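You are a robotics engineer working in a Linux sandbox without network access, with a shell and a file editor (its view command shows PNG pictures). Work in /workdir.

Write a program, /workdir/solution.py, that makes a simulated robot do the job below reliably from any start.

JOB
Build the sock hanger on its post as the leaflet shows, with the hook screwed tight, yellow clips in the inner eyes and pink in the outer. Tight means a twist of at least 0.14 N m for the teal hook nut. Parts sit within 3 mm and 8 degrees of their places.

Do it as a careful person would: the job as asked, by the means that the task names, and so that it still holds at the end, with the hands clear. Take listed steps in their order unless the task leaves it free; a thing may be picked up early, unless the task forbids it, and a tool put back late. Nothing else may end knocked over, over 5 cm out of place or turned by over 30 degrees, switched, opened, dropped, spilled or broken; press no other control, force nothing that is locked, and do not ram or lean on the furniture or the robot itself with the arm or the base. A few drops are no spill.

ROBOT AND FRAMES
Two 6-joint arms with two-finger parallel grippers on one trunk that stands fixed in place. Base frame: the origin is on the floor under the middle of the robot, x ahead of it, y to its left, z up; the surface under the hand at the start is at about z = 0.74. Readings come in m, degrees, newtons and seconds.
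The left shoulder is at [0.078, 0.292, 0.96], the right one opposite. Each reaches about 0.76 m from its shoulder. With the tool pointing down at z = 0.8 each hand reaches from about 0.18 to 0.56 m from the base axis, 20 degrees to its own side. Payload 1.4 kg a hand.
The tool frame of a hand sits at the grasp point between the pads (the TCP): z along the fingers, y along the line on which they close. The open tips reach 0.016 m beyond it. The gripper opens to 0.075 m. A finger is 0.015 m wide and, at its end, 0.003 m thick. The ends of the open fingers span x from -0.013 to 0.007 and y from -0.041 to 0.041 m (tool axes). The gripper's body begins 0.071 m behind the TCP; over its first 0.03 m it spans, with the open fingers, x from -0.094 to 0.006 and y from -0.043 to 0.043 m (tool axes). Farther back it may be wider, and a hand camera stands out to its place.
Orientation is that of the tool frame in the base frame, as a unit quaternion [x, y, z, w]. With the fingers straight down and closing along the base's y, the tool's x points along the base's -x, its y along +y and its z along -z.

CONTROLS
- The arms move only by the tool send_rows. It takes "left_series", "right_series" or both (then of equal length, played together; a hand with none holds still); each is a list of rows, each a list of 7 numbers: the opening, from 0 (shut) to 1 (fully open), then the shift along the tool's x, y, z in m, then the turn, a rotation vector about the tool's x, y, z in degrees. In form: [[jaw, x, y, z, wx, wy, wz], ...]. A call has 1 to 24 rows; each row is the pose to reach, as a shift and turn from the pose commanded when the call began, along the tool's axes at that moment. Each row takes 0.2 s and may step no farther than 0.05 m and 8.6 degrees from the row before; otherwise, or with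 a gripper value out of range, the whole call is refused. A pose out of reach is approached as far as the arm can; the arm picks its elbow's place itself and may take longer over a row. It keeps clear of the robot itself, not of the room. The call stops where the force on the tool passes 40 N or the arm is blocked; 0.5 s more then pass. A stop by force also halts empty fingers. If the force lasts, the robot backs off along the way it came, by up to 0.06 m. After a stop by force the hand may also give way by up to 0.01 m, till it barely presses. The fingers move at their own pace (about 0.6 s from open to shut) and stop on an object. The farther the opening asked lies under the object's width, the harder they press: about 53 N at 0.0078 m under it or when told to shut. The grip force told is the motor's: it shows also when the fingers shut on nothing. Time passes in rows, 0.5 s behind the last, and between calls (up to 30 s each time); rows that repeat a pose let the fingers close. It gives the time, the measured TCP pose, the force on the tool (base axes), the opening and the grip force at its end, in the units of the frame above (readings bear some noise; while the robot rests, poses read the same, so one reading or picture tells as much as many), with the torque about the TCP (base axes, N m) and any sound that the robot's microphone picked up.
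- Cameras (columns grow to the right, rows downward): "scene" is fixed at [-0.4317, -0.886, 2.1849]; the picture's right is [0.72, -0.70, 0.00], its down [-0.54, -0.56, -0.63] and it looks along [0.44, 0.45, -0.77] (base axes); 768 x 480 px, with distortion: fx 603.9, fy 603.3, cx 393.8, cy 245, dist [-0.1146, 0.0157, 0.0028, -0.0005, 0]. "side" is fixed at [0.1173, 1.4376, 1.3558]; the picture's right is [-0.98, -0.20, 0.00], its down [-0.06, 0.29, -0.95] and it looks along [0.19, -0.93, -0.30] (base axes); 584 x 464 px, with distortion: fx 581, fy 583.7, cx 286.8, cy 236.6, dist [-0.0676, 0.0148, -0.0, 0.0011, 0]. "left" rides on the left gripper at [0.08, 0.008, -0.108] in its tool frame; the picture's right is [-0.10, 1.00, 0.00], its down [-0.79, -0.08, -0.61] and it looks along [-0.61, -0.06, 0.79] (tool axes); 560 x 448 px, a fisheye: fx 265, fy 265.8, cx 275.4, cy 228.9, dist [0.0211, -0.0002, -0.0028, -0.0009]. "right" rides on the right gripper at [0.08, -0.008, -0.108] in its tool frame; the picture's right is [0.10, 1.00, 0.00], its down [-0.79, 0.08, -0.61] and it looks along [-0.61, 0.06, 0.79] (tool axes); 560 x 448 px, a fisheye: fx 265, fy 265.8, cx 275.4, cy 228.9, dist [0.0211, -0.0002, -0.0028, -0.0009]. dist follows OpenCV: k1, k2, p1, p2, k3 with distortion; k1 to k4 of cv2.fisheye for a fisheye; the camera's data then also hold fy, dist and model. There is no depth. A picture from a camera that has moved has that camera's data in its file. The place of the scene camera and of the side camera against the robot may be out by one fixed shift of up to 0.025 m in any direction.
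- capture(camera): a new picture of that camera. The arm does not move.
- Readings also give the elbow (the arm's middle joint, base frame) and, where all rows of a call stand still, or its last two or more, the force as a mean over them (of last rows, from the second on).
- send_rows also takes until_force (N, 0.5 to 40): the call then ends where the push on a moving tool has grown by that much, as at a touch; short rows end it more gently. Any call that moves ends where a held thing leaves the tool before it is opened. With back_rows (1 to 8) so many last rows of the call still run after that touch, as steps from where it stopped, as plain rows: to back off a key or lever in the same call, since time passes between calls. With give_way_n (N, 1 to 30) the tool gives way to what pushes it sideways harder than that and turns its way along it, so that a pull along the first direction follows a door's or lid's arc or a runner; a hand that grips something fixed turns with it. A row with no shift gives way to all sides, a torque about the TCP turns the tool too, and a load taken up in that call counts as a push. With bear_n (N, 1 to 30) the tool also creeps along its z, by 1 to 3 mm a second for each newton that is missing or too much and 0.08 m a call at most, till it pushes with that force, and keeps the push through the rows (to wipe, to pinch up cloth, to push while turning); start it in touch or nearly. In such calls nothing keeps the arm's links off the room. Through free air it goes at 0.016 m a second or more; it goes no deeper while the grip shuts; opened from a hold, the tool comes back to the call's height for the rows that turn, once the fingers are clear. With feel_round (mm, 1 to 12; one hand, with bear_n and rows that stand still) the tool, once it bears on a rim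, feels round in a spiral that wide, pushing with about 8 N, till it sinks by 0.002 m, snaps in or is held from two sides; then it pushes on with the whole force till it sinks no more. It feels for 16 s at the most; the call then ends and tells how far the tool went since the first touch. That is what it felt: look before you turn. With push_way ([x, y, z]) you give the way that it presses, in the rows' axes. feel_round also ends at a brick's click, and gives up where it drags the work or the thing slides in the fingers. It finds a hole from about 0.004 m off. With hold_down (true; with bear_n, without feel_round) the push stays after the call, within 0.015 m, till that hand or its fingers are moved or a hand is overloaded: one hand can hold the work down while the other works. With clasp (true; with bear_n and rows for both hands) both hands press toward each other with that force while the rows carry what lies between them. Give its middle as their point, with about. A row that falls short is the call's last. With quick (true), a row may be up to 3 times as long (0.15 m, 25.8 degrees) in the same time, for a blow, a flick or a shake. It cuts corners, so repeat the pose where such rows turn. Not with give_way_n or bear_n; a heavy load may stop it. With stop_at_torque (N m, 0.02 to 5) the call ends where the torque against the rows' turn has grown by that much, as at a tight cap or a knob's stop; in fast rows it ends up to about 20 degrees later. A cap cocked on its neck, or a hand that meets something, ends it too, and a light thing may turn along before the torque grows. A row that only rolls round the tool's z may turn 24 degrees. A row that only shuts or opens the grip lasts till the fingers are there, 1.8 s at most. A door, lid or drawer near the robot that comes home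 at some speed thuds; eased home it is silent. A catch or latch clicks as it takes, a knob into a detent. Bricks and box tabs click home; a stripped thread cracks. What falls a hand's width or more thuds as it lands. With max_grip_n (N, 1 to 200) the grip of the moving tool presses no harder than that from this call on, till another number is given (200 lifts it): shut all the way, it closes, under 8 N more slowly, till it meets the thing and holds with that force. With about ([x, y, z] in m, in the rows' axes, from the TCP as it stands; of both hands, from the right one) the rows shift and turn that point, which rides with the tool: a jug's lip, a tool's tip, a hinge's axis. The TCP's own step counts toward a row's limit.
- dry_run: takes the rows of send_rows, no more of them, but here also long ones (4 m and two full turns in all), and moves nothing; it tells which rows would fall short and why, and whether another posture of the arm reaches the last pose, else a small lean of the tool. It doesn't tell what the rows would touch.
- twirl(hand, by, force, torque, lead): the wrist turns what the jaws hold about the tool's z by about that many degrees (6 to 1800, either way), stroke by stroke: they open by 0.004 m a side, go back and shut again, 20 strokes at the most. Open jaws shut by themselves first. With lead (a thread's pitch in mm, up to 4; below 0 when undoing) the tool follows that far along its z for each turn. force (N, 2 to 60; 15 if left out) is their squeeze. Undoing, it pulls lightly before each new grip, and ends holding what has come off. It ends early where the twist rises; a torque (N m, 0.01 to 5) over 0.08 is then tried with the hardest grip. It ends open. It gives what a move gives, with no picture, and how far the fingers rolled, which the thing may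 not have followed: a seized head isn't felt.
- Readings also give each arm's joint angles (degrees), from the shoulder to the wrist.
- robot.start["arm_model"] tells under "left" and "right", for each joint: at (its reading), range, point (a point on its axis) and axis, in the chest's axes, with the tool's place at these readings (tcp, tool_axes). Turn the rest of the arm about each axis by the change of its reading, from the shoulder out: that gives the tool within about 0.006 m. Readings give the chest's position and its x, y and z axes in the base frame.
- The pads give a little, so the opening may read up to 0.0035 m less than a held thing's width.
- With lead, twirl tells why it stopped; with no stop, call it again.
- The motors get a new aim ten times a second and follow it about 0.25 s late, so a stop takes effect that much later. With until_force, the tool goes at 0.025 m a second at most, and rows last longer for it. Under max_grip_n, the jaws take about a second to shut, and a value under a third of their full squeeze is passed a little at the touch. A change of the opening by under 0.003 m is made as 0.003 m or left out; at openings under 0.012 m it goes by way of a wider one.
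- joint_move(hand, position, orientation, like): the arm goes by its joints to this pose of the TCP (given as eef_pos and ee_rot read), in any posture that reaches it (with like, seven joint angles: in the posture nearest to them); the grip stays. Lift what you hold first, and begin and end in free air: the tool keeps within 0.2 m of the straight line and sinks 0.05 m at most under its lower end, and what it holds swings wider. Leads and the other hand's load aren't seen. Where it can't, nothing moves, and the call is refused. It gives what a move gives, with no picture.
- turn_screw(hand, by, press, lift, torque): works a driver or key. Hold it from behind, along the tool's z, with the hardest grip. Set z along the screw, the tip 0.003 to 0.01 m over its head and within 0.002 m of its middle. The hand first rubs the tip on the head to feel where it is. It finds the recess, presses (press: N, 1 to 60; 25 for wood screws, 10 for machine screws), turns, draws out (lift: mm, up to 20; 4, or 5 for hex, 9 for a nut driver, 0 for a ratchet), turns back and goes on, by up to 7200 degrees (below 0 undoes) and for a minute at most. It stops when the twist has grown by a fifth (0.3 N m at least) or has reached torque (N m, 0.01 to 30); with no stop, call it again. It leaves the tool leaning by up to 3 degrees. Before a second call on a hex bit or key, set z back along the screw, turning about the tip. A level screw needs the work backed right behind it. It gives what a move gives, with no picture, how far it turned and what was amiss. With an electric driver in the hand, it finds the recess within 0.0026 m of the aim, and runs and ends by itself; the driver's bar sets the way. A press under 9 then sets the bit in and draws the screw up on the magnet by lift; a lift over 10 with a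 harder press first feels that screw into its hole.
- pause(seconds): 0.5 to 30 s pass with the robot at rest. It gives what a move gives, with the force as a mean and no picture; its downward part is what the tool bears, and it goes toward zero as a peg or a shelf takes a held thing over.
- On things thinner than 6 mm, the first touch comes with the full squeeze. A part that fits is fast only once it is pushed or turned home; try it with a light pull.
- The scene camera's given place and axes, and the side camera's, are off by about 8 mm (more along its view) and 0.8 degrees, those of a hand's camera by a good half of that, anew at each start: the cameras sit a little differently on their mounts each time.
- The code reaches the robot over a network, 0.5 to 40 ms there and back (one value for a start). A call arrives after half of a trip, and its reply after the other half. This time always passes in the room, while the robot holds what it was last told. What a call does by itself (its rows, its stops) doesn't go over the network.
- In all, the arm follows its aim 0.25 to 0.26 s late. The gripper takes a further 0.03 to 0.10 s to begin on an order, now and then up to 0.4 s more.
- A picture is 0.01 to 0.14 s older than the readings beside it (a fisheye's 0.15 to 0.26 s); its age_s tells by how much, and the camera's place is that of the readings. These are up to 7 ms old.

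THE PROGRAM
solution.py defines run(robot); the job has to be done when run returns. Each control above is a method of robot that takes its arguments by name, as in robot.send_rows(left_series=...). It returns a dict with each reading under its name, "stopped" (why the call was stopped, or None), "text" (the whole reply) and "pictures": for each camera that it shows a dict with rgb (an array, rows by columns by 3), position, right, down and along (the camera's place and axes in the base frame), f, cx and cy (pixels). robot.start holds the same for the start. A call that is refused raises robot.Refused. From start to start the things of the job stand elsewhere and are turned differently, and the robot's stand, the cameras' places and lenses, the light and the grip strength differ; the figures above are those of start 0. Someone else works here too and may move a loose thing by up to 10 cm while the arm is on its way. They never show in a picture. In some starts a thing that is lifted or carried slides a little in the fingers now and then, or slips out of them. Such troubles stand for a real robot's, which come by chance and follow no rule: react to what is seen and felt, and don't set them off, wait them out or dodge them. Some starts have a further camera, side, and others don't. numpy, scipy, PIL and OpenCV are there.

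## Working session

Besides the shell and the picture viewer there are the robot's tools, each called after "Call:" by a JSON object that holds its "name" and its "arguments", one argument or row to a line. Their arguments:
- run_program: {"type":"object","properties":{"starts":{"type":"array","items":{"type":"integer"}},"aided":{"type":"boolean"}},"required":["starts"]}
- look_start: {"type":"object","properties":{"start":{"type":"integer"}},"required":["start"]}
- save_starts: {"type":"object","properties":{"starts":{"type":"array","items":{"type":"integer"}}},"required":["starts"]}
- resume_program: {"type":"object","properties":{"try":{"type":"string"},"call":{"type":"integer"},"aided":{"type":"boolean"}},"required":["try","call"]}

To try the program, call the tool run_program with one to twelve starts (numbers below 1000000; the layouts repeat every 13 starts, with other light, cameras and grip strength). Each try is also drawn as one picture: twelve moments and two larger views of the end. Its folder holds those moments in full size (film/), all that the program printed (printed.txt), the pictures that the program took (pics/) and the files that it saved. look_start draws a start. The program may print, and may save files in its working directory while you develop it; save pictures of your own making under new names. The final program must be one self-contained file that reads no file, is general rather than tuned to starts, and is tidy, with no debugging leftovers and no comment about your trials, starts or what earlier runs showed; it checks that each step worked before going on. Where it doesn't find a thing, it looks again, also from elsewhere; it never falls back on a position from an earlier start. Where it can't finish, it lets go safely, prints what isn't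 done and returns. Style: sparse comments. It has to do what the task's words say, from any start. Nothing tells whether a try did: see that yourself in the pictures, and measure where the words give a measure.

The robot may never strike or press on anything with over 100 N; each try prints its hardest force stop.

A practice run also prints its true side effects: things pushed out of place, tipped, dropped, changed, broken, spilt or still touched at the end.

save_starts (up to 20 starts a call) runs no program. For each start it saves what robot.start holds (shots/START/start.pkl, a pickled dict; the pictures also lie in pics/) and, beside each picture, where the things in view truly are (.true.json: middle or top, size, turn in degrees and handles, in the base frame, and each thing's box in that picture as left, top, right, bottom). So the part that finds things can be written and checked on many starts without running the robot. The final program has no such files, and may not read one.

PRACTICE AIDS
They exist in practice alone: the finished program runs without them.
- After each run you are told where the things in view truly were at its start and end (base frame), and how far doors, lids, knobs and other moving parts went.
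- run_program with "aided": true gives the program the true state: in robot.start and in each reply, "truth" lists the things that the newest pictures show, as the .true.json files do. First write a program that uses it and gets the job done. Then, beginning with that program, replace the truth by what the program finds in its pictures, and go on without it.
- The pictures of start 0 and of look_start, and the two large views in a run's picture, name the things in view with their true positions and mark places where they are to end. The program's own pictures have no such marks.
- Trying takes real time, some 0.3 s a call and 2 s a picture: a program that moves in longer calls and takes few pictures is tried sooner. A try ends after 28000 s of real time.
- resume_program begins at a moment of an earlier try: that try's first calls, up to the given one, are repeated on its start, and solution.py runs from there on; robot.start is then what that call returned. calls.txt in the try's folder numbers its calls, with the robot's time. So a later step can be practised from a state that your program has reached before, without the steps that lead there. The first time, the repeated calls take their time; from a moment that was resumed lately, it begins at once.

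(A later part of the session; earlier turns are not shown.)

```bash
cd /workdir/src; cat g_plan.py
```

```text
from f_world import *


# ---------------------------------------------------------------- planning

BACK = placed(0, 0, -30)
TOUCHING = 2.5 * MM


def surface(shape, count, keep=lambda points: points[:, 0] < 9):
    cloud = np.random.default_rng(0).uniform(shape.low, shape.high, (150000, 3))
    cloud = np.concatenate([shape.edges[:, 0], cloud[abs(shape.distance(cloud) + 0.4 * MM) < 0.4 * MM][:4000]])
    return thinned(cloud[keep(cloud)], count)


def hand_points():
    """Rows of a point on the hand, the side of the finger that it rides on, and the room that it needs."""
    camera = Shape([box(BLACK, (-20, 20), (-28, 28), (-36, 4), placed(80, 0, -108) @ spin(EY, -37 * DEG)),
                    box(BLACK, (10, 80), (-25, 25), (-150, -112))])
    body = Shape([box(BLACK, (-94, 7), (-43, 43), (-110, -71)), box(BLACK, (-90, 7), (-22, 22), (-71, -55)),
                  box(BLACK, (-84, 0), (-42, 42), (-270, -110))])
    groups = [(surface(camera, 70), 0, 7), (surface(body, 200, lambda p: p[:, 2] > -0.112), 0, 2),
              (surface(body, 50, lambda p: p[:, 2] < -0.112), 0, 10)]
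    z = np.arange(-71, 16, 1.5)
    _, front, pad, _, outer = (np.interp(z, FINGER[::-1, 0], column[::-1]) for column in FINGER.T)
    ridges = np.r_[np.c_[front, pad + 2, z][z < -9], np.c_[7.5 + 0 * z, outer, z][z < -9][::2]] * MM
    lip = np.c_[front, pad, z][z > -9] * MM
    for side, finger in FINGERS.items():
        groups += [(surface(finger, 60, lambda p: p[:, 2] > -0.01), side, 0), (lip * [1, side, 1], side, 0),
                   (surface(finger, 60, lambda p: p[:, 2] < -0.01), side, 3), (ridges * [1, side, 1], side, 3)]
    return np.array([[*point, side, room * MM] for points, side, room in groups for point in points])


HAND = hand_points()
TIPS = HAND[HAND[:, 2] > 11 * MM]
HAND_CORNERS = HAND[np.unique((HAND[:, :3] @ Rotation.random(300, 0).as_matrix()[:, 0].T).argmax(0))]


def hand_cloud(width, points=HAND):
    return points[:, :3] + np.asarray(width)[..., None, None] / 2 * points[:, 3:4] * EY


class Grasps:
    """Ways to hold a kind of part: the tool's pose in the part's frame, the width there, and a cost."""

    DEPTHS = [(0, 2, 0.0), (1, 7, 0.2), (2, 10, 0.7), (3, 12.5, 1.5)]
    SPARES = [(14, 0), (7, 1)]

    def __init__(self, kind, pinches):
        rows = []
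        for pinch, width, cost, swings in pinches:
            pinch = pinch @ spin(EY, math.pi - np.radians(swings))
            for x, z, shallow in self.DEPTHS[:3 if width > 20 and kind is not DISC else 4]:
                rows += [(pose, width * MM, (width + spare) * MM, cost + shallow + tight) for pose in pinch @ placed(-x, 0, -z)
                         for spare, tight in self.SPARES[:2 if kind in CLIPS else 1]]
        poses, widths, openings, costs = map(np.array, zip(*rows))

        def room(x, z, width):
            points = apply(poses @ placed(x, 0, z), hand_cloud(width))
            return kind.shape.distance(points.reshape(-1, 3)).reshape(len(poses), -1).min(1) / MM

        fits = (room(0, 0, widths) > -1.6) & np.all([room(0, z, openings) > 1.5 for z in (0, -15, -30)], axis=0)
        costs += 2.0 * (np.minimum(room(-2, 1, widths), room(2, 1, widths)) < (-0.7 if kind is ARM else -1.6))
        self.poses, self.widths, self.openings, self.costs = poses[fits], widths[fits], openings[fits], costs[fits]


ABOVE, AROUND, SIDES = np.arange(-60, 61, 10), np.arange(-180, 180, 10), np.r_[-140:-39:20, 40:141:20]
PINCHES = {
    ARM: [(placed(x, 0, 5, turn), 14, cost, ABOVE) for turn in (0, math.pi) for x, cost in ((22, 0.2), (28, 0), (80, 1), (86, 1))],
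    DISC: [(placed(0, 0, z), 57, cost, ABOVE) for z, cost in ((4, 0), (6, 1))],
    NUT: [(placed(0, 0, 9) @ turn, 27.6, 0.5, AROUND) for turn in turns(24)]
    + [(placed(0, 0, RING_HEIGHT + RING - 4) @ turn, 7, 0, ABOVE) for turn in turns(2)]
    + [(placed(0, 0, RING_HEIGHT, math.pi / 2) @ turn, 46.8, 2, AROUND) for turn in turns(2)]
    + [(placed(0, 0, RING_HEIGHT, math.pi / 2) @ spin(EX, angle * DEG) @ placed(0, RING, 0) @ turn, 8, 3, SIDES)
       for angle in range(-30, 181, 30) for turn in turns(2)],
    **{kind: [(placed(0, 0, z, math.pi / 2), width, cost, AROUND) for z, width, cost in ((7, 21.2, 0), (-27, 11, 2), (-47, 10, 3))]
       + [(placed(0, 0, z, math.pi / 2), 21.2, cost, ABOVE) for z, cost in ((9, 0), (10.5, 0.7))] for kind in CLIPS}}
GRASPS = {kind: Grasps(kind, pinches) for kind, pinches in PINCHES.items()}
LAST_RESORTS = {
    ARM: [(placed(x, 0, 5) @ spin(EX, turn), width, 1) for x in (0, 10, 40, 70, 98)
          for turn, width in ((0, 14), (math.pi / 2, 10), (math.pi, 14), (-math.pi / 2, 10))]
    + [(placed(x, 0, 5) @ turn, 26, 2) for x in (INNER_EYE, OUTER_EYE) for turn in turns(2)],
    DISC: [(placed(18, 0, 4) @ spin(EX, turn), 8, 2) for turn in (math.pi / 2, -math.pi / 2)],
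    NUT: [],
    **{kind: [(placed(0, 0, z), 13.5 + z / 12, 1) for z in range(-56, -15, 4)]
       + [(placed(0, 0, z), width, 0.5) for z, width in ((-6, 16.4), (3, 21.2), (10, 21.2))] for kind in CLIPS}}
ODD_PINCHES = {kind: [pinch[:3] for pinch in PINCHES[kind] + LAST_RESORTS[kind]] for kind in KINDS}


class Station:
    """A place for a part: its poses that come to the same, the way out, and the heights at which it has to go in."""

    def __init__(self, kind, pose, slide=np.zeros(3), cost=0.0, any_turn=False, entries=(), host=None):
        self.offset, self.cost, self.entries, self.host = pose, cost, entries, host
        pose = self.pose
        upright = abs(pose[2, 2]) > 0.6
        if kind.round and not upright:
            level = frame(pose[:3, 3], along(pose[:3, 2], np.cross(EZ, pose[:3, 2])))
            self.poses = level @ kind.symmetries[[0, 1, 11, 12, 13, 23]]
        else:
            self.poses = pose @ (turns(24) if any_turn else kind.symmetries)
        self.slide = slide
        self.rise = slide + (72 if kind in CLIPS and upright else 28) * MM * EZ

    @property
    def pose(self):
        return self.host.face_up @ self.offset if self.host else self.offset


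def stance_cost(arm, tools):
    """Low for a hand that points down with its joints well inside their limits."""
    read, true = arm.calibration.rough_joints(tools), arm.calibration.bent_joints(tools)
    room = np.minimum(slack(read), slack(true, TRUE_LIMITS)) / DEG
    cost = np.where(room > 2, (np.maximum(14 - room, 0) / 10) ** 2 + 2 * (1 + tools[..., 2, 2]), np.inf)
    cost += (np.maximum(50 - np.minimum(read[..., 2], true[..., 2] + 12 * DEG) / DEG, 0) / 18) ** 2
    near = np.isfinite(cost) & (tools[..., 0, 3] - arm.calibration.shoulder[0, 3] < 0.3)
    cost[near] += room_cost((trunk_room(forward(arm.hand, read[near])) - 4 * MM) / 3.5)
    return cost


def room_cost(room):
    return np.where(room > 0.6 * MM, 1.5 * (np.maximum(6 - room / MM, 0) / 5) ** 2, np.inf)


def squeeze_cost(room):
    return (np.maximum(3.5 - room / MM, 0) / 1.5) ** 2


def minimise(judge, bounds, count, tries, rng, kept=20):
    """Tries random numbers, then ones ever nearer to the best; judge gives their costs and a result."""
    low, high, scale = np.transpose(bounds)
    numbers = rng.uniform(low, high, (count, len(low)))
    for scatter in (8, 6, 4, 2, 1):
        best = numbers[np.argsort(judge(numbers)[0])[:kept]]
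        jitter = rng.normal(size=(tries, len(low))) * scatter * scale
        numbers = np.clip(np.r_[best, best[rng.integers(kept, size=tries)] + jitter], low, high)
    return judge(numbers)[1]


def spurned_cost(arm, tools, spurned):
    """Steers away from grasps that have failed."""
    return sum(3 * ((abs(tools - tool)[:, :3, :3].max((1, 2)) < 0.3) & (np.linalg.norm((tools - tool)[:, :3, 3], axis=1) < 15 * MM))
               for other, tool in spurned if other is arm)


Step = namedtuple("Step", "arm tool hold width opening way_out target cost")


class Planner:
    STEP_COST = 5

    def __init__(self, world, arms):
        self.world, self.arms, self.spurned = world, arms, []

    def room(self, tools, width, without=None, far=8 * MM, points=HAND):
        distances = self.world.distance(apply(tools, hand_cloud(width, points)), without, far + 10 * MM)
        return np.minimum((distances - points[:, 4]).min(-1), far)

    def part_room(self, part, poses, far=15 * MM):
        return self.world.distance(apply(poses, part.kind.skin), part, far).min(-1)

    def exits(self, part):
        """Straight up if that is free; otherwise slides out from under what covers the part."""
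        kind = part.kind
        straight = Station(kind, part.pose)
        least = min(self.part_room(part, part.pose), 0) - 0.7 * MM

        def free(station):
            way = np.concatenate([np.linspace(0 * EZ, station.slide, 8), np.linspace(station.slide, station.slide + 84 * MM * EZ, 13)])
            room = self.part_room(part, shifted(part.pose, way))
            return room.min() > least and room[-10:].min() > 3 * MM

        if apart(kind, np.concatenate([kind.stows, PLACES[kind]]), part.pose).min() < 8 * MM or free(straight):
            return [straight]
        found = []
        for way in turns(16)[:, :3, 0]:
            slides = (Station(kind, part.pose, (length * way + 2 * EZ) * MM, length / 40) for length in range(15, 110, 15))
            found += itertools.islice(filter(free, slides), 1)
        return found or [straight]

    def vacant(self, part, poses):
        rivals = CLIPS if part.kind in CLIPS else [part.kind]
        others = np.array([p.centre for p in self.world.parts if p is not part and p.kind in rivals] + [np.zeros(3)])
        return [i for i, pose in enumerate(poses) if np.linalg.norm(others - apply(pose, part.kind.centre), axis=1).min() > 22 * MM]

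    def stows(self, part):
        """Free places in the racks, on the rails and on the pegs; those near a part that lies loose cost more."""
        kind = part.kind
        entries = {ARM: (), DISC: (8,), NUT: (11,)}.get(kind, ENTRIES[kind])
        lying = np.array([p.centre for p in self.world.parts if p is not part and p.centre[2] < 0.775] + [np.zeros(3)])
        poses = kind.stows[self.vacant(part, kind.stows)]
        crowding = np.exp(-(np.linalg.norm(poses[:, None, :3, 3] - lying, axis=-1) / 0.09) ** 2).sum(1) * (kind in CLIPS)
        return [Station(kind, pose, cost=4 * cost, any_turn=kind is NUT, entries=entries) for pose, cost in zip(poses, crowding)
                if kind is not ARM or self.part_room(part, shifted(pose, 4 * MM * EZ)) > 3 * MM]

    def rests(self, part):
        """Free spots on the mat."""
        kind = part.kind
        lying = kind.rests[:1] if kind.round else kind.rests
        lying = (turns(1 if kind is DISC else 12)[:, None] @ lying).reshape(-1, 4, 4)
        lying = shifted(lying, -apply(lying, kind.centre[None])[:, 0] * [1, 1, 0])
        poses = np.concatenate([placed(x, y, MAT_TOP) @ lying for x in range(-125, 90, 50) for y in range(-140, 380, 65)])
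        skin = apply(poses, kind.skin[:70])
        on_mat = on_board(skin, -5 * MM).all(1)
        poses, skin = poses[on_mat], skin[on_mat]
        skin[..., 2] = np.maximum(skin[..., 2], (MAT_TOP + 9) * MM)
        free = np.ones(len(poses), bool)
        for lift in np.arange(0, 76, 15) * MM:
            free &= self.world.distance(skin + lift * EZ, part, 10 * MM).min(1) > 8 * MM
        return [Station(kind, pose, cost=0.5) for pose in poses[free]]

    def visit_room(self, part, tools, widths, openings, slides, rises):
        """Room round the open hand as it comes in, and round the shut one on the part's way out."""
        stages = [(tools @ placed(0, 0, -back), openings) for back in (0, 8, 18, 30)]
        stages += [(shifted(tools, slides + (rises - slides) * share), widths) for share in np.arange(7) / 6]
        stages += [(shifted(tools, slides * share), widths) for share in np.arange(5) / 5 if np.any(slides)]
        room = np.full(len(tools), np.inf)
        for poses, width in stages:
            left = room > -2 * MM
            room[left] = np.minimum(room[left], self.room(poses[left], (width + 0 * left)[left], part))
        return room

    def visit_cost(self, arm, tools, rises):
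        return (stance_cost(arm, tools) + stance_cost(arm, shifted(tools, rises))
                + stance_cost(arm, tools @ BACK)) / 3

    def first_step(self, part, goals):
        """The first move of the cheapest chain of grasps that brings a part to one of the goals, or None."""
        exits = self.exits(part)
        step = self.cheapest(part, exits, goals, [])
        if step is None or step.cost > 2.4 * self.STEP_COST:
            stops = [s for s in self.stows(part) + self.rests(part) if apart(part.kind, s.pose, part.pose) > 10 * MM]
            step = self.cheapest(part, exits, goals, stops) or step
        return step

    def cheapest(self, part, exits, goals, stops):
        """Shortest path over visits (a station, a hand and a grasp); only promising ones are checked for room."""
        grasps, stations = GRASPS[part.kind], exits + goals + stops
        count = len(grasps.poses)
        visits = []
        for s, station in enumerate(stations):
            rows = (station.poses[:, None, 2:3] @ grasps.poses)[:, :, 0]
            heights = np.einsum("vgi,gpi->vgp", rows[..., :3], hand_cloud(grasps.openings, HAND_CORNERS))
            floor = (MAT_TOP if station.pose[2, 3] > 0.757 or s >= len(exits) else TABLE_TOP) * MM
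            room = (heights - HAND_CORNERS[:, 4]).min(-1) + rows[..., 3] - floor
            v, g = np.nonzero((room > 0.6 * MM) & (rows[..., 2] < 0.1))
            tools, room = station.poses[v] @ grasps.poses[g], room[v, g]
            if station.pose[2, 2] > 0.6:
                room[tools[:, 2, 3] < station.pose[2, 3]] = 0
            if station.entries or s < len(exits):
                for width in (grasps.widths[g], grasps.openings[g]):
                    left = room > 0.6 * MM
                    room[left] = np.minimum(room[left], self.room(tools[left], width[left], part, 6 * MM, TIPS))
            visits.append([column[room > 0.6 * MM] for column in (np.full(len(g), s), g, tools, room)])
        place, grasp, tools, room = map(np.concatenate, zip(*visits))
        slides, rises, extra = (np.array([getattr(s, name) for s in stations])[place] for name in ("slide", "rise", "cost"))
        base = np.array([self.visit_cost(arm, tools, rises) + extra + spurned_cost(arm, tools, self.spurned) for arm in self.arms])
        hand, visit = np.nonzero(np.isfinite(base))
        base, grip, at = base[hand, visit], hand * count + grasp[visit], place[visit]
        grip_cost = np.tile(grasps.costs, 2) + self.STEP_COST
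        checked = np.zeros(len(room), bool)

        def least(index, values, size):
            result = np.full(size, np.inf)
            np.minimum.at(result, index, values)
            return result

        def spread_from(first, last, cost):
            resting_cost = np.full(len(stations), np.inf)
            for _ in range(3):
                resting_cost[first:last] = 0
                holding_cost = least(grip, resting_cost[at] + cost, 2 * count)
                resting_cost = least(at, (holding_cost + grip_cost)[grip] + cost, len(stations))
            resting_cost[first:last] = 0
            return resting_cost, holding_cost

        def through(cost):
            come, come_held = spread_from(0, len(exits), cost)
            go, go_held = spread_from(len(exits), len(exits) + len(goals), cost)
            cost = cost + grip_cost[grip]
            return cost + come[at] + go_held[grip], cost + come_held[grip] + go[at], go

        for _ in range(60):
            cost = base + room_cost(room[visit])
            total = np.minimum(*through(cost)[:2])
            known = np.where(checked[visit], cost, np.inf)
            picks, _, go = through(known)
            picks = np.where(at < len(exits), picks, np.inf)
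            if picks.min(initial=np.inf) <= total.min(initial=np.inf) + 0.3:
                break
            total[checked[visit]] = np.inf
            batch = np.argsort(total)[:120]
            batch = np.unique(visit[batch[np.isfinite(total[batch])]])
            room[batch] = self.visit_room(part, tools[batch], grasps.widths[grasp[batch]], grasps.openings[grasp[batch]],
                                          slides[batch], rises[batch])
            checked[batch] = True
        if not np.isfinite(picks).any():
            return None
        pick = picks.argmin()
        put = np.where((grip == grip[pick]) & (at >= len(exits)), known + go[at], np.inf).argmin()
        g, source = grasp[visit[pick]], stations[at[pick]]
        way_out = [np.r_[shift, 0, 0, 0] for shift in (source.slide, source.rise) if shift.any()]
        tool = tools[visit[pick]]
        hold = inv(tool) @ part.pose if part.kind in CLIPS else inv(grasps.poses[g])
        return Step(self.arms[hand[pick]], tool, hold, grasps.widths[g], grasps.openings[g], way_out, stations[at[put]], picks[pick])

    def odd_pinches(self, part, numbers, most=3000):
        """Costs and steps for pinches given by their number, spin, swing, skew, depth and play."""
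        choice, spins, swings, skews, depths, plays = numbers.T
        places, widths, costs = (np.array(column)[choice.astype(int)] for column in zip(*ODD_PINCHES[part.kind]))
        pads = part.pose @ spin(EZ, spins * part.kind.round) @ places @ spin(EY, swings)
        swivels = frame(pads[:, :3, 3]) @ spin(EZ, skews) @ frame(-pads[:, :3, 3])
        floor = np.where(on_board(pads[:, :3, 3], 10 * MM), MAT_TOP, TABLE_TOP) * MM
        tips = swivels @ pads
        tips[:, 2, 3] = np.maximum(tips[:, 2, 3], floor + 4.5 * MM)
        tips = tips @ placed(-1.5, 0, -16)
        heights = apply(tips, hand_cloud(widths * MM / np.cos(skews) + plays, HAND_CORNERS))[..., 2] - HAND_CORNERS[:, 4]
        depths = np.minimum((heights.min(1) - floor - 0.5 * MM) / np.maximum(-tips[:, 2, 2], 0.1), depths)
        tools = tips @ frame(np.outer(depths, EZ))
        holds = inv(tools) @ swivels @ part.pose
        stances = np.array([stance_cost(arm, tools) + spurned_cost(arm, tools, self.spurned) for arm in self.arms])
        costs = (costs + stances.min(0) + (skews / (22 * DEG)) ** 2 + (pads[:, 2, 1] / 0.3) ** 2
                 + (np.maximum(7 - depths / MM, 0) / 3) ** 2 + ((10 - plays / MM) / 4) ** 2)
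        k = np.nonzero(np.isfinite(costs) & (pads[:, 2, 2] < -0.25) & (abs(pads[:, 2, 1]) < 0.55) & (depths > 2 * MM))[0][:most]
        x, y, z = np.moveaxis(apply(inv(tools[k]) @ part.pose, part.kind.skin) / MM, -1, 0)
        between = (z < 18) & (x < 9.5) & (x > np.interp(-z, -FINGER[:, 0], FINGER[:, 1]) - 2.5)
        low, high = np.where(between, y, 0).min(1) * MM, np.where(between, y, 0).max(1) * MM
        tools[k] = tools[k] @ frame(np.outer((low + high) / 2, EY))
        openings, room = plays.copy(), np.full(len(tools), -np.inf)
        openings[k] += high - low
        shanks = HAND[HAND[:, 2] < 8 * MM]
        room[k] = np.min([self.room(tools[k], openings[k], part, points=shanks),
                          self.room(tools[k], widths[k] * MM, part, points=shanks[::4]),
                          self.room(tools[k], openings[k], part, points=TIPS) + 4 * MM], axis=0)
        costs = np.where(openings < OPENING, costs + squeeze_cost(room), np.inf)
        best = costs.argmin()
        return costs, Step(self.arms[stances[:, best].argmin()], tools[best], holds[best], widths[best] * MM, openings[best],
                           None, None, costs[best])

    def odd_step(self, part):
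        """A step that only brings a part out into the open, for where no proper grasp has room; or None."""
        steps = []
        for askew in (10, 30, 50, 65) * 3:
            bounds = [(0, len(ODD_PINCHES[part.kind]) - 0.1, 0.1), (-9, 9, DEG), (-9, 9, DEG), (-askew * DEG, askew * DEG, DEG),
                      (3 * MM, 12 * MM, 0.3 * MM), (4.5 * MM, 10 * MM, 0.3 * MM)]
            step = minimise(lambda numbers: self.odd_pinches(part, numbers), bounds, 50000, 400, self.world.rng)
            room = self.room(step.tool @ frame(np.outer(np.arange(0, -33, -4) * MM, EZ)), step.opening, part).min()
            if room > -TOUCHING and step.cost + stance_cost(step.arm, step.tool @ BACK) < min([99] + [s.cost for s in steps]):
                bounds = [(4 * MM, 30 * MM, MM)] + [(0, 1, 0.03)] * 2 + [(-0.07, 0.07, 1.5 * MM)] * 2 + [(-0.35, 0.35, 0.7 * DEG)] * 3
                steps += filter(None, [minimise(lambda numbers: self.ways_out(part, step, numbers), bounds, 400, 80, self.world.rng)])
                log("odd", desc(step.tool), "%.1f room %.1f" % (step.cost, room / MM), [round(s.cost, 1) for s in steps])  # dbg
            if steps and askew == 65:
                break
        return min(steps, key=lambda step: step.cost, default=None)

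    def ways_out(self, part, step, numbers):
        """Costs of ways that lift a part a little, draw it aside and raise it; and the step with the best, if that is clear."""
        lifts, leans, aside = numbers[:, :1], numbers[:, 1:3], np.insert(numbers[:, 3:], 2, 0, axis=1)
        ups = np.r_[EZ, 0, 0, 0] - leans[..., None] * np.r_[EZ + step.tool[:3, 2], 0, 0, 0]
        corners = np.cumsum(np.stack([lifts * ups[:, 0], aside, 0.08 * ups[:, 1]], axis=1), axis=1)
        shares = np.array([np.interp(np.r_[-0.5:1.01:0.25, 1.1:2:0.13], range(-1, 3), row) for row in np.eye(4)[1:]]).T
        tools = nudged(step.tool, (shares @ corners).reshape(-1, 6)).reshape(len(numbers), -1, 4, 4)
        costs = stance_cost(step.arm, tools).mean(1) + np.linalg.norm(aside * [25, 25, 0, 3, 3, 2], axis=1)
        k = np.isfinite(costs)
        leeway = np.where(np.arange(len(shares)) < 4, 2 * MM - min(self.part_room(part, step.tool @ step.hold), 0), 0)
        rooms = np.full((2, len(numbers)), -np.inf)
        rooms[0, k] = (self.part_room(part, tools[k] @ step.hold) + leeway).min(1)
        rooms[1, k] = self.room(tools[k], step.width, part, points=HAND[::2]).min(1)
        costs += squeeze_cost(rooms).sum(0) / 2 + leeway[0] / (2 * MM)
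        best = costs.argmin()
        clear = rooms[:, best].min() > -TOUCHING
        return costs, step._replace(way_out=list(corners[best]), cost=step.cost + costs[best]) if clear else None

    def landing(self, arm, count=20000):
        """A tool pose that lays the held part on a free spot of the mat, as flat as the hold allows; or None."""
        part, rng = arm.held, self.world.rng
        tools = tool_pose(rng.uniform([-0.14, -0.17, 0], [0.1, 0.38, 0], (count, 3)), rng.uniform(-2.4, 2.4, count),
                          rng.uniform(-0.6, 1.3, count), rng.normal(0, 0.25, count))
        skin = apply(tools @ arm.hold, part.kind.skin[:80])
        hand = apply(tools, hand_cloud(arm.opening, HAND_CORNERS))[..., 2] - HAND_CORNERS[:, 4]
        rise = (MAT_TOP + 1.5) * MM - np.minimum(skin[..., 2].min(1), hand.min(1))
        tools[:, 2, 3] += rise
        poses = tools @ arm.hold
        centres = apply(poses, part.kind.centre[None])[:, 0]
        outward = unit((centres - arm.calibration.shoulder[:3, 3]) * [1, 1, 0])
        cost = self.visit_cost(arm, tools, 40 * MM * EZ) + centres[:, 2] / (2 * MM) + (poses[:, :3, 2] * outward).sum(1)
        cost += np.linalg.norm(centres - part.centre, axis=1) / 0.15
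        cost[~on_board(skin, -10 * MM).all(1)] = np.inf
        best = np.argsort(cost)[:min(400, np.isfinite(cost).sum())]
        flat = skin[best, :30] * [1, 1, 0]
        near = [self.world.distance(flat + (MAT_TOP + height) * MM * EZ, part, height * MM).min(1) / MM for height in (10, 45)]
        cost = cost[best] + np.where(near[0] > 8, (45 - near[1]) / 8, np.inf)
        best, cost = best[np.argsort(cost)[:40]], np.sort(cost)[:40]
        cost += room_cost(self.visit_room(part, tools[best], arm.width, arm.opening, np.zeros(3), 40 * MM * EZ))
        return tools[best[cost.argmin()]] if np.isfinite(cost).any() else None

    def best_pose(self, arm, station):
        """Of a station's poses, the one that suits the way the part is held; None if none does."""
        part = arm.held
        poses = station.pose @ turns(72) if part.kind.round else station.poses
        tools = poses @ inv(arm.hold)
        cost = self.visit_cost(arm, tools, station.rise)
        best = np.argsort(cost)[:min(40, np.isfinite(cost).sum())]
        if not len(best):
            return None
        tools = shifted(tools[best], 2 * MM * EZ)
        cost = cost[best] + room_cost(self.visit_room(part, tools, arm.width, arm.opening, station.slide, station.rise) + MM)
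        return poses[best[cost.argmin()]] if np.isfinite(cost.min()) else None

    def path_room(self, arm, joints):
        tools = arm.calibration.tool(arm.q, arm.way) @ inv(forward(arm.hand, arm.q + arm.calibration.state[6:12]))
        tools = tools @ forward(arm.hand, joints + arm.calibration.state[6:12])
        room = self.room(tools, arm.width, arm.held, 14 * MM)
        room = np.minimum(room, trunk_room(forward(arm.hand, joints)))
        return np.minimum(room, self.part_room(arm.held, tools @ arm.hold)) if arm.held else room

    def route(self, arm, goal):
        """Corners of a path among the joints that keeps the hand and its load clear, or None."""
        rng, ends = self.world.rng, np.array([arm.q, goal])
        rooms, spots = self.path_room(arm, ends), forward(arm.hand, ends)[:, :3, 3]

        def moved(q, shift):
            return arm.calibration.bounded(inverse(arm.hand, shifted(forward(arm.hand, q), np.asarray(shift) * MM)))

        def clear(corners):
            joints = np.concatenate([np.linspace(a, b, 2 + int(np.linalg.norm((b - a) * [0.5, 0.5, 0.4, 0.25, 0.2, 0.1]) / (8 * MM)))
                                     for a, b in zip(corners, corners[1:])])
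            gone = np.linalg.norm(forward(arm.hand, joints)[:, None, :3, 3] - spots, axis=-1)
            need = np.minimum((rooms - 1.5 * MM + gone * margin / 60).min(1), margin * MM)
            return all((self.path_room(arm, joints[i::3]) > need[i::3]).all() for i in range(min(3, len(joints))))

        def climbs(q):
            ways = [[q, moved(q, height * EZ)] for height in (25, 50, 80, 120, 180)]
            for aside in rng.normal([0, 0, 10], [35, 35, 10], (tries, 3)):
                ways.append([q, moved(q, aside), moved(q, aside + rng.normal([-10, 0, 130], [25, 25, 40]))])
            return [[q]] + list(itertools.islice(filter(clear, ways), 8))

        for margin, tries in ((12, 0), (12, 40), (5, 100)):
            if clear(ends):
                return [goal]
            paths = [first + last[::-1] for first, last in itertools.product(climbs(arm.q), climbs(goal))]
            for path in sorted(paths, key=lambda path: np.linalg.norm(np.diff(path, axis=0), axis=1).sum()):
                if clear(path):
                    return path[1:]
        return None

    def lowered(self, arm):
        """The tool's pose straight below, where the hand or its load is about to touch."""
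        tools = shifted(arm.tool, np.outer(np.arange(0, -200, -2) * MM, EZ))
        room = np.minimum(self.room(tools, arm.opening, arm.held), self.part_room(arm.held, tools @ arm.hold))
        return tools[np.argmax(room < min(room[0] - 0.5 * MM, MM))]

    def viewpoint(self, arms, points, before, lowest, reach=0.22):
        """An arm and its joints for a clear view of the points, from another side than the views before."""
        rng, middle, count = self.world.rng, points.mean(0), 1500
        options = []
        for arm in arms:
            tools = tool_pose(np.zeros(3), rng.uniform(-2, 2, count), rng.uniform(-0.4, 0.9, count), rng.normal(0, 0.3, count))
            cameras = tools @ arm.mount
            sight = cameras[:, :3, :3] @ unit(np.array([0, -0.3, 1]))
            distance = reach * rng.uniform(0.85, 1.7, count)
            eyes = middle - sight * distance[:, None]
            tools[:, :3, 3] = eyes - cameras[:, :3, 3]
            cost = stance_cost(arm, tools) + 3 * distance / reach + 8 * np.maximum(sight[:, 2] + 0.7, 0)
            cost[tools[:, 2, 3] < lowest] = np.inf
            for view in before:
                cost += 6 * np.exp((sight @ unit(middle - view.pose[:3, 3]) - 1) / 0.08)
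            best = np.argsort(cost)[:min(50, np.isfinite(cost).sum())]
            scene = Scene(self.world.items())
            for i in best[self.room(tools[best], OPENING, far=25 * MM) > 20 * MM] if len(best) else ():
                seen = scene.cast(eyes[i], unit(points - eyes[i]))[0] > np.linalg.norm(points - eyes[i], axis=1) - 3 * MM
                options.append((cost[i] - 5 * seen.mean(), arm, tools[i]))
        _, arm, tool = min(options, key=lambda option: option[0], default=(0, None, None))
        return arm, arm and arm.calibration.joints(tool, arm.way)
```

```bash
cd /workdir/src; cat i_skills.py
```

```text
from h_job import *


# ---------------------------------------------------------------- taking and putting

PIVOT, SWING = placed(-20, 200, 0), 10 * DEG
PADS = placed(-2, 0, 8)
FIRM, ASKEW = spread((1.2, 0.4, 1.2), (1.2, 2.2, 1.2)), spread((5, 0.6, 5), (4, 12, 4))


def unspun(kind, pose, like):
    """The pose of a round part, turned about its own axis to be like another."""
    return frame(pose[:3, 3], along(pose[:3, 2], like[:3, 0])) if kind.round else pose


class Handler(Worker):
    """Takes parts and puts them down, watching each step."""

    swung = 0.0

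    def confirm(self, part, views, prior, cover, spans=(12, 6, 3), least=0.55):
        """Fits a part near a pose; None if the pictures show that it isn't there."""
        kind = part.kind
        fit = self.world.fit(kind, views, prior, cover, part, spans=spans)
        absence = self.world.absence(kind, views, fit.pose, part)
        log("confirm", kind.name, "%.2f" % fit.share, fit.count, "abs %.2f" % absence, gap(fit.pose, prior) / U)  # dbg
        plain = fit.share > 0.75 and fit.count > 30
        least = 0.35 if absence < 0.05 else least
        return fit if absence < (0.4 if plain else 0.15) and (fit.share > least or fit.total < 16) else None

    def refit(self, part, views, shift=0.8, turn=0.8):
        fit = self.confirm(part, views, part.pose, part.cover + doubt(part.kind, part.pose, shift, turn))
        if fit is None:
            raise Mishap(f"the {part.kind.name} is not where it was")
        part.pose, part.cover = supported(part.kind, fit.pose, fit.cover), fit.cover
        return fit

    def watch_hold(self, arm, free=True):
        """Looks at the board and at the part in the fingers: held as before, sagged by its weight, or knocked askew."""
        part, before, view = arm.held, arm.view.tool, self.look(arm)
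        kind, pads = part.kind, arm.tool @ PADS
        if not arm.gripping:
            raise Mishap(f"the {kind.name} slipped out")
        downs = -np.array([before[2, :3], pads[2, :3]]) * [1, 0, 1]
        levers = np.cross(apply(inv(PADS) @ arm.holds[0], kind.centre), downs) * EY
        sags = block_diag(5 * MM * downs, 8 * DEG * np.clip(levers / (15 * MM), -1, 1))
        guesses = [(hold, np.zeros(6), FIRM, 10, 0) for hold in arm.holds]
        guesses.append((arm.holds[0], sags.sum(0) / 2, FIRM + sags.T @ sags / 2, 16, 1.5))
        found = []
        for hold, step, cover, span, penalty in guesses + [(arm.holds[0], np.zeros(6), ASKEW, 30, 5)] * free:
            pose = arm.tool @ hold
            to_board = lever(pose[:3, 3] - pads[:3, 3]) @ np.kron(np.eye(2), pads[:3, :3])
            pose, cover = nudged(pose, to_board @ step), to_board @ cover @ to_board.T + doubt(kind, pose, 0, 0)
            fit = all(cost > 2 + penalty for cost, _, _ in found) and self.confirm(part, [view], pose, cover, (span, 6, 3), 0.35)
            if fit:
                fitted = unspun(kind, fit.pose, pose)
                strain = gap(fitted, pose) @ np.linalg.solve(cover, gap(fitted, pose)) / 2
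                cost = min(20, 0.6 * fit.total) * (1 - fit.share) + strain + penalty
                found.append((cost, fitted, inv(arm.tool) @ fitted if penalty else hold))
        if not found:
            raise Mishap(f"the {kind.name} is askew in the fingers")
        _, part.pose, hold = min(found, key=lambda option: option[0])
        hold is arm.holds[0] or log("SLID", gap(hold, arm.holds[0]) / U, [round(f[0], 1) for f in found])  # dbg
        arm.hold = inv(arm.tool) @ part.pose
        arm.holds = [hold] if hold is arm.holds[-1] else [hold, arm.holds[-1]]
        truth(part)  # dbg
        return view

    def reach(self, arm, tool, **options):
        if not arm.glide(tool, **options):
            raise Mishap("the hand was held up")

    def take(self, part, step):
        arm, planned = step.arm, part.pose
        self.park(self.arms[arm is self.arms[0]])
        arm.set_jaw(step.opening)
        self.travel(arm, arm.calibration.joints(step.tool @ BACK, arm.way))
        for back in (16, 0, 10, 0):
            self.refit(part, [self.look(arm)])
            tool = unspun(part.kind, part.pose, planned) @ inv(planned) @ step.tool
            self.reach(arm, tool @ placed(0, 0, -back))
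            miss = apply(inv(tool), arm.tool[:3, 3])
            if np.linalg.norm(miss * [1, 0.5, 1]) < 2.2 * MM:
                break
        if np.linalg.norm(miss) > 5 * MM:
            raise Mishap("the hand was held up")
        arm.opening = step.opening
        arm.set_jaw(0)
        log("grip", "%.1f of %.1f" % (arm.width / MM, step.width / MM), "miss", miss / MM)  # dbg
        if not max(3 * MM, step.width - 6 * MM) < arm.width < step.width + 4 * MM:
            raise Mishap(f"the {part.kind.name} was not caught")
        arm.held, arm.grip = part, arm.width
        turn = inv(unspun(part.kind, part.pose, planned)) @ part.pose
        arm.hold = frame(miss * [-1, 0, -1]) @ step.hold @ turn
        arm.holds, start = [arm.hold], arm.tool
        for move in step.way_out:
            self.reach(arm, nudged(start, move), free=move is step.way_out[-1])
        self.watch_hold(arm)

    def line_up(self, arm, station, place, aside):
        """Lowers the held part to just over its place, checking it at each entry height; False if it slid or met the rim."""
        part, hold, clip, shares = arm.held, arm.hold, arm.held.kind in CLIPS, [0]
        for height in station.entries:
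            offset = (height + 2.5) * MM * EZ + aside * (height > 30)
            for tries in (2, 1, 0):
                arrived = arm.glide(shifted(station.pose @ place, offset) @ inv(arm.hold))
                pressing = clip and arm.reading("contact_force")[2] > 3.2
                view = self.watch_hold(arm, not clip or height == station.entries[0])
                if station.host:
                    shares.append(0)
                    with contextlib.suppress(Mishap):
                        shares[-1] = self.refit(station.host, [view], 0.3, 0.2).share
                    pressing |= shares[-1] < max(0.3, min(0.75, max(shares) - 0.2))
                miss = apply(part.pose - station.pose @ place, -height * MM * EZ * clip) - offset
                log("line", height, miss / MM, gap(part.pose, station.pose @ place)[3:5] / DEG, "PRESSING" * int(pressing))  # dbg
                if not arrived or pressing or miss[2] > 6 * MM or apart(part.kind, hold, arm.hold) > 6 * MM:
                    return False
                if np.linalg.norm(miss[:2]) < {60: 2, 46: 6}.get(height, 0.9) * MM or not tries:
                    break
                self.reach(arm, shifted(station.pose @ place, offset + 9.5 * MM * EZ) @ inv(arm.hold))
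        return True

    def put(self, arm, station):
        """Lowers the held part into a station; a clip that meets the rim is tried a little nearer and farther."""
        part, clip = arm.held, arm.held.kind in CLIPS
        play = (2.5 if station.entries and not clip else 7) * MM
        for aside in np.array([0, 0, 4, -4, 0]) * MM:
            pose, hold = self.planner.best_pose(arm, station), arm.hold
            if pose is None:
                break
            place = inv(station.pose) @ pose
            self.travel(arm, arm.calibration.joints(shifted(pose, station.rise) @ inv(hold), arm.way))
            view = self.watch_hold(arm)
            if apart(part.kind, hold, arm.hold) > 6 * MM:
                continue
            if self.line_up(arm, station, place, aside * unit((pose - view.pose)[:3, 3] * [1, 1, 0])):
                pose = station.pose @ place
                if not station.entries:
                    self.reach(arm, shifted(pose, 9 * MM * EZ) @ inv(arm.hold))
                arm.glide(shifted(pose, (1 if station.host else -1.5) * MM * EZ) @ inv(arm.hold), pace=5 * MM, free=False)
                self.watch_hold(arm, not clip)
                log("seat", gap(part.pose, pose) / U, arm.reading("contact_force"))  # dbg
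                miss = (part.pose - pose)[:3, 3]
                if miss[2] < play or part.kind is NUT and np.hypot(*miss[:2]) < 2.5 * MM:
                    return self.let_go(arm, pose)
            self.reach(arm, shifted(arm.tool, (pose[2, 3] + station.rise[2] - part.pose[2, 3]) * EZ))
        raise Mishap(f"the {part.kind.name} did not go in")

    def set_down(self, arm):
        """Lays the held part on the mat, however it is held."""
        tool = self.planner.landing(arm)
        if tool is None:
            raise Mishap(f"there is no room to put the {arm.held.kind.name} down")
        self.travel(arm, arm.calibration.joints(shifted(tool, 40 * MM * EZ), arm.way))
        self.look(arm)
        arm.glide(tool, pace=5 * MM, free=False)
        self.let_go(arm, arm.tool @ arm.hold)

    def let_go(self, arm, pose):
        part, arm.held = arm.held, None
        arm.set_jaw(arm.opening)
        part.pose, part.cover = pose, doubt(part.kind, pose, (0.8, 0.8, 2.5), 1.5)
        self.reach(arm, arm.tool @ BACK)
        self.refit(part, [self.look(arm)])
        truth(part)  # dbg

    def put_away(self, arm):
        """Hangs a held clip in a rack if the hold allows it; otherwise lays the part on the mat."""
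        part = arm.held
        stows = sorted(self.planner.stows(part), key=lambda stow: stow.cost) if part.kind in CLIPS else []
        stow = next((stow for stow in stows if self.planner.best_pose(arm, stow) is not None), None)
        if stow:
            with contextlib.suppress(Mishap):
                self.put(arm, stow)
        if arm.held and arm.gripping:
            self.set_down(arm)

    def swing_board(self, angle):
        """Turns the board by its near rack, which draws the right end nearer or takes it back."""
        motions = PIVOT @ spin(EZ, np.linspace(0, -angle, 14)) @ inv(PIVOT)
        tools = [tool_pose(np.array([RACKS[0], -335, DECK + 5]) * MM, turn * DEG, pitch * DEG) for turn in (-90, 90) for pitch in (0, 15, 30)]
        arm, tool = min(itertools.product(self.arms, tools), key=lambda pair: stance_cost(pair[0], motions @ pair[1]).sum())
        arm.opening = 55 * MM
        arm.set_jaw(arm.opening)
        self.go(arm, arm.calibration.joints(tool @ BACK, arm.way))
        self.look(arm)
        self.reach(arm, tool)
        arm.set_jaw(0)
        if not 22 * MM < arm.width < 32 * MM:
            raise Mishap("the rack was not caught")
        start = arm.tool
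        arm.trace(motions @ start, free=False)
        arm.relax()
        motion = nudged(start, gap(arm.tool, start) * LEVEL) @ inv(start)
        self.swung -= heading(motion)
        for each in self.arms:
            each.calibration.board_moved(motion)
        arm.set_jaw(arm.opening)
        self.reach(arm, shifted(arm.tool, 40 * MM * EZ))
        self.inspect(SURVEY[1] + AROUND_SPOT, 2)

    def free_hands(self):
        """After a mishap: puts down what is still held, opens the fingers and draws back."""
        for arm in self.arms:
            if arm.held and np.linalg.norm((PLACES[arm.held.kind] - arm.held.pose)[:, :3, 3], axis=1).min() < 6 * MM:
                arm.held = None
            if arm.held and arm.gripping:
                with contextlib.suppress(Mishap):
                    self.put_away(arm)
            if arm.held and arm.gripping:
                arm.glide(self.planner.lowered(arm), pace=5 * MM, free=False)
            arm.held = None
            if arm.jaw == 0:
                arm.set_jaw(arm.opening)
            if self.planner.room(arm.tool, arm.width, far=20 * MM) < 15 * MM:
                arm.glide(arm.tool @ BACK)
```

```bash
cd /workdir/src; cat j_build.py dbg.py
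```

```text
from i_skills import *


# ---------------------------------------------------------------- the job

TIGHT = 0.3
STROKE = 90 * DEG
ON_STUD = spread((0.3, 0.3, 1.5), (0.5, 0.5, 8))


def hook_grip(nut, turn, pitch, up=0.0):
    return tool_pose([0, 0, nut.pose[2, 3] + (RING_HEIGHT - 4) * MM + up], turn, pitch)


def roll(arm, nut, start, end, pitch, up=0.0, **options):
    shares = np.linspace(0, 1, 2 + int(abs(end - start) / (6 * DEG)))[1:]
    return arm.trace([hook_grip(nut, start + (end - start) * share, pitch, up) for share in shares], **options)


class Builder(Handler):
    def __init__(self, robot):
        super().__init__(robot)
        self.tight, self.twists, self.stuck = False, [], 0

    def places(self, kind):
        if kind in CLIPS:
            return [Station(kind, EYES[kind], entries=ENTRIES[kind], host=host) for host in self.world.of(ARM) if self.seated(host)]
        return [Station(kind, pose, any_turn=kind is NUT, entries=ENTRIES[kind]) for pose in PLACES[kind]]

    def seated(self, part):
        kind = part.kind
        for pose in (station.pose @ twin for station in self.places(kind) for twin in kind.symmetries[:1 if kind.round else 2]):
            miss, axes = (part.pose - pose)[:3, 3] / MM, (part.pose * pose)[:3, :3].sum(0)
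            if (np.hypot(*miss[:2]) < 3 + (kind is NUT) and abs(miss[2]) < 3 + THREAD * (kind is NUT)
                    and axes[0 if kind is ARM else 2:].min() > math.cos(6 * DEG)):
                return True
        return False

    def unseated(self, kind):
        return [part for part in self.world.of(kind) if not self.seated(part)]

    def carry(self, part, step):
        """Does one step; after a mishap it frees the hands and looks for the part again."""
        log("STEP", part.kind.name, show(part.pose), step.arm.hand, desc(step.tool), "c%.1f" % step.cost, step.target and show(step.target.pose))  # dbg
        try:
            self.take(part, step)
            self.put(step.arm, step.target) if step.target else self.set_down(step.arm)
            if step.target and step.target.host and not self.seated(part):
                self.find_again(part)
        except Mishap as mishap:
            self.planner.spurned.append((step.arm, step.tool))
            self.recover(mishap)
            self.find_again(step.target and step.target.host, part)
        checkpoint(self)  # dbg

    def find_again(self, *parts):
        for part in filter(None, parts):
            views = self.inspect(part.centre + AROUND_SPOT / 2, 2)
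            try:
                self.refit(part, views, 2, 2)
            except Mishap:
                self.world.parts.remove(part)
                self.survey(part.centre)

    def advance(self, parts, goals):
        """Brings one of the parts a step nearer to a goal; if no hand gets at any, looks anew or draws the board nearer."""
        for plan in (lambda part: self.planner.first_step(part, goals(part)), self.planner.odd_step):
            steps = [(part, step) for part in parts for step in [plan(part)] if step]
            if steps:
                self.stuck = 0
                return self.carry(*min(steps, key=lambda pair: pair[1].cost))
        self.stuck += 1
        log("STUCK", self.stuck, [show(part.pose) for part in parts])  # dbg
        if self.stuck > 6:
            raise Mishap("a part is lost or out of reach")
        if self.stuck % 2 == 0 and any(part.centre[1] < -0.1 for part in parts):
            return self.swing_to(SWING)
        self.world.parts = [part for part in self.world.parts if part not in parts]
        self.survey(parts[0].centre if parts else None)

    def swing_to(self, angle):
        for _ in range(2):
            try:
                if abs(angle - self.swung) > 2.5 * DEG:
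                    self.swing_board(angle - self.swung)
            except Mishap as mishap:
                self.recover(mishap)

    def recover(self, mishap):
        print(f"Trying again: {mishap}.")
        log("MISHAP", mishap)  # dbg
        self.free_hands()

    def strays(self):
        return [part for kind in CLIPS for part in self.unseated(kind) if apart(kind, kind.stows, part.pose).min() > 6 * MM]

    def tidy(self):
        """Hangs stray clips in the racks while there is still room to turn them."""
        for _ in range(8 * len(self.strays())):
            if self.strays() and self.stuck < 4:
                self.advance(self.strays(), self.planner.stows)
        self.swing_to(0)

    def install(self, kind):
        def goals(part):
            places = self.places(kind)
            return [places[i] for i in self.planner.vacant(part, [station.pose for station in places])]

        for _ in range(12 + 6 * kind.count):
            parts = self.unseated(kind)
            if not parts and not self.world.missing(kind):
                self.check([kind])
                if not self.unseated(kind) and not self.world.missing(kind):
                    return
            else:
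                self.advance([part for part in parts if goals(part)], goals)
        raise Mishap(f"not every {kind.name} could be put in its place")

    def check(self, kinds):
        """Looks the hanger over from two sides."""
        parts = [part for kind in kinds for part in self.world.of(kind)]
        views = self.inspect(np.array([part.centre for part in self.world.parts if self.seated(part)]), 2, lowest=0.9)
        for part in parts:
            try:
                self.refit(part, views, (1, 1, 2), 1.5)
                truth(part)  # dbg
            except Mishap:
                self.find_again(part)

    def watch_nut(self, arm, nut):
        nut.pose, nut.cover = placed(0, 0, nut.pose[2, 3] / MM, heading(nut.pose)), ON_STUD
        self.refit(nut, [self.look(arm)])
        truth(nut)  # dbg

    def screw_stance(self, nut):
        """The hand, the middle heading and the pitch that leave the joints most room through a half turn."""
        def merit(stance):
            arm, middle, pitch = stance
            tools = hook_grip(nut, middle + np.linspace(-STROKE, STROKE, 9), pitch)
            return min(8 * DEG, *(slack(arm.calibration.joints(tool, arm.way)) for tool in tools),
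                       *slack(arm.calibration.bent_joints(tools), TRUE_LIMITS)) - pitch / 10

        return max(((arm, math.atan2(*-arm.calibration.shoulder[1::-1, 3]) + lead * DEG, pitch * DEG)
                    for arm in self.arms for lead in (0, -10, 10) for pitch in range(20, 41, 5)), key=merit)

    def twist(self, back=1):
        """How far a recent torque reading lies over those of the freely running nut."""
        return self.twists[-back] - np.percentile(self.twists, 25) if len(self.twists) >= back else 0.0

    def stroke(self, arm, nut, turn, end, pitch):
        """Turns the gripped hook toward a heading, in short steps once it goes hard; gives the heading reached."""
        stops, stopped = 0, False
        while turn > end + 2 * DEG and not self.tight:
            hard = stopped or self.twist() > 0.08
            goal = max(end, turn - (8 if hard else 60) * DEG)
            stopped = not roll(arm, nut, turn, goal, pitch, -MM, free=False, stop_at_torque=1.0 if hard else 0.3)
            stops += stopped
            if stops > 6 or not arm.gripping:
                raise Mishap("the hook does not turn")
            if stopped:
                turn += wrap(heading(arm.tool) + math.pi - turn)
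            else:
                self.twists.append(arm.reading("torque")[2])
                turn, self.tight = goal, self.twist() > TIGHT and self.twist(2) > 0.7 * TIGHT
                log("  twist", round(turn / DEG), arm.reading("torque") * 100, "%.2f" % self.twist(), "%.1f" % ((arm.aim - arm.q)[5] / DEG))  # dbg
        return turn

    def screw(self, nut):
        """Turns the hook clockwise in half turns until the twist has grown enough."""
        arm, middle, pitch = self.screw_stance(nut)
        log("screw", arm.hand, middle / DEG, pitch / DEG)  # dbg

        def first_turn():
            return middle - STROKE + 12 * DEG + (heading(nut.pose) - middle + STROKE - 12 * DEG) % math.pi

        turn, arm.opening = first_turn(), 64 * MM
        self.park(self.arms[arm is self.arms[0]])
        arm.set_jaw(arm.opening)
        self.travel(arm, arm.calibration.joints(hook_grip(nut, turn, pitch, 50 * MM), arm.way))
        self.watch_nut(arm, nut)
        self.reach(arm, hook_grip(nut, turn, pitch))
        for _ in range(16):
            self.watch_nut(arm, nut)
            turn += wrap(2 * (heading(nut.pose) - turn)) / 2
            self.reach(arm, hook_grip(nut, turn, pitch))
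            arm.set_jaw(0)
            if not 3 * MM < arm.width < 10 * MM:
                raise Mishap("the hook was not caught")
            hold, arm.grip = inv(arm.tool) @ nut.pose, arm.width
            turn = self.stroke(arm, nut, turn, middle - STROKE, pitch)
            nut.pose = arm.tool @ hold
            arm.relax()
            arm.set_jaw(arm.opening)
            if self.tight:
                break
            roll(arm, nut, turn, first_turn(), pitch)
            turn = first_turn()
        self.watch_nut(arm, nut)
        self.reach(arm, hook_grip(nut, turn, pitch, 50 * MM))

    def tighten(self):
        for _ in range(4):
            self.install(NUT)
            nut, = self.world.of(NUT)
            try:
                self.tight or self.screw(nut)
            except Mishap as mishap:
                self.recover(mishap)
                self.find_again(nut)
            checkpoint(self)  # dbg
            if self.tight and self.seated(nut) and nut.pose[2, 3] < (NUT_SEAT + 2.5) * MM:
                return self.check([ARM])
            self.tight = False
        raise Mishap("the hook nut could not be screwed tight")

    def build(self):
        self.wake()
        self.survey()
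        checkpoint(self)  # dbg
        self.assemble()

    def assemble(self):
        self.tidy()
        self.install(ARM)
        self.install(DISC)
        self.tighten()
        for _ in range(2):
            for kind in CLIPS:
                if self.unseated(kind) or self.world.missing(kind):
                    self.install(kind)
            self.swing_to(0)
            self.check(KINDS)

    def undone(self):
        counts = {kind: len(self.unseated(kind)) + self.world.missing(kind) for kind in KINDS}
        return [f"{count} {kind.name}(s) not in place" for kind, count in counts.items() if count] + ["hook not tight"] * (not self.tight)


def run(robot):
    builder = Builder(robot)
    try:
        builder.build()
    except (Mishap, robot.Refused) as mishap:
        print(f"Stopped: {mishap}.")
        builder.free_hands()
    for arm in builder.arms:
        with contextlib.suppress(Mishap, robot.Refused):
            builder.park(arm)
    print("Not done: " + "; ".join(builder.undone()) + "." if builder.undone() else "The sock hanger is built.")
from a_geom import *
import pickle,time,copy,os
np.set_printoptions(precision=1,suppress=True,linewidth=200)
U=np.r_[[MM]*3,[DEG]*3]
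KEPT=[];T0=time.time();CLOCK=[None]
def log(*a):
    if a[0]=='MISHAP': STATE['mishaps']=STATE.get('mishaps',0)+1
    with open('log.txt','a') as f: print('%4d'%(time.time()-T0),CLOCK[0]() if CLOCK[0] else '',*a,file=f)
def show(T): return '%s z%s x%s'%((T[:3,3]/MM).round(1),np.array2string(T[:3,2],precision=2),np.array2string(T[:3,0],precision=2))
def desc(T): return 'at %s tilt %.0f head %.0f'%((T[:3,3]/MM).round(),math.acos(min(1,-T[2,2]))/DEG,math.atan2(-T[0,1],T[1,1])/DEG)
def keep(v,W):
    v=copy.copy(v);v.parts=[(p.kind.name,p.pose) for p in W.parts];v.rgb=v.rgb.astype(np.uint8);os.makedirs('views',exist_ok=True);KEPT.append(0);pickle.dump(v,open('views/%03d.pkl'%(len(KEPT)-1),'wb'))

STATE=dict(truth=None,calls=0)
def truth(part):
    tr=STATE['truth']
    if not tr: return
    hub=STATE.get('hub')
    if hub is None: return
    sh=part.kind.shape;mine=apply(part.pose,(sh.low+sh.high)/2)
    c=[(apply(spin(EZ,-STATE.get('yaw',0)*DEG),np.array(t['centre'])-[hub[0],hub[1],0]),t) for t in tr if part.kind.name.split()[-1] in t['name'] and (part.kind.name.split()[0] in t['name'])]
    if c:
        p,t=min(c,key=lambda x:np.linalg.norm(x[0]-mine));log('   TRUTH',p/MM,'yaw',t.get('yaw'),'tilt',t.get('tilt'),'mine-true',(mine-p)/MM)
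class Enough(Exception): pass
class Proxy:
    def __init__(s,robot): s.robot=robot;s.start=robot.start;s.Refused=robot.Refused;s.t=robot.start.get('t',0);CLOCK[0]=lambda:'c%d t%.0f'%(STATE['calls'],s.t);STATE['truth']=robot.start.get('truth')
    def __getattr__(s,name):
        def f(**kw):
            r=getattr(s.robot,name)(**kw);STATE['calls']+=1;s.t=r.get('t',s.t);STATE['truth']=r.get('truth',STATE['truth'])
            for t in STATE['truth'] or ():
                if t['name']=='brown work board': STATE['yaw']=t['yaw']+90
                if t['name']=='hanger hub':
                    was=STATE.setdefault('hub0',t['centre']);STATE['hub']=t['centre']
                    if math.dist(was,t['centre'])>.0015: log('BOARD MOVED',(np.array(t['centre'])-was)/MM,STATE.get('yaw'));STATE['hub0']=t['centre']
            if s.t>STATE.get('limit',1e9) or STATE.get('mishaps',0)>STATE.get('most',99): raise Enough()
            if name!='capture':
                with open('replies.txt','a') as o: print('---',STATE['calls'],name,{k:v for k,v in kw.items() if 'series' not in k},'\n',r.get('text'),file=o)
                if r.get('stopped'): log('STOPPED',r['stopped'])
                if r.get('sound') or r.get('heard'): log('SOUND',r.get('sound') or r.get('heard'))
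            return r
        return f
def checkpoint(w):
    import c_models as c,io
    class P(pickle.Pickler):
        def persistent_id(s,o):
            if isinstance(o,c.Kind): return o.name
            if isinstance(o,Proxy): return 'robot'
            if isinstance(o,dict) and 'pictures' in o: return 'reply'
    os.makedirs('cp',exist_ok=True)
    with open('cp/%d.pkl'%STATE['calls'],'wb') as f: P(f).dump((w,STATE['calls'],STATE.get('hub')))
    log('CHECKPOINT',STATE['calls'])
def restore(file,robot):
    import c_models as c
    class P(pickle.Unpickler):
        def persistent_load(s,n): return robot if n=='robot' else (robot and robot.start) if n=='reply' else next(k for k in c.KINDS if k.name==n)
    w,STATE['calls'],STATE['hub']=P(open(file,'rb')).load();return w
def record(*a):
    with open('moves.pkl','ab') as f: pickle.dump((STATE['calls'],)+a,f)
```

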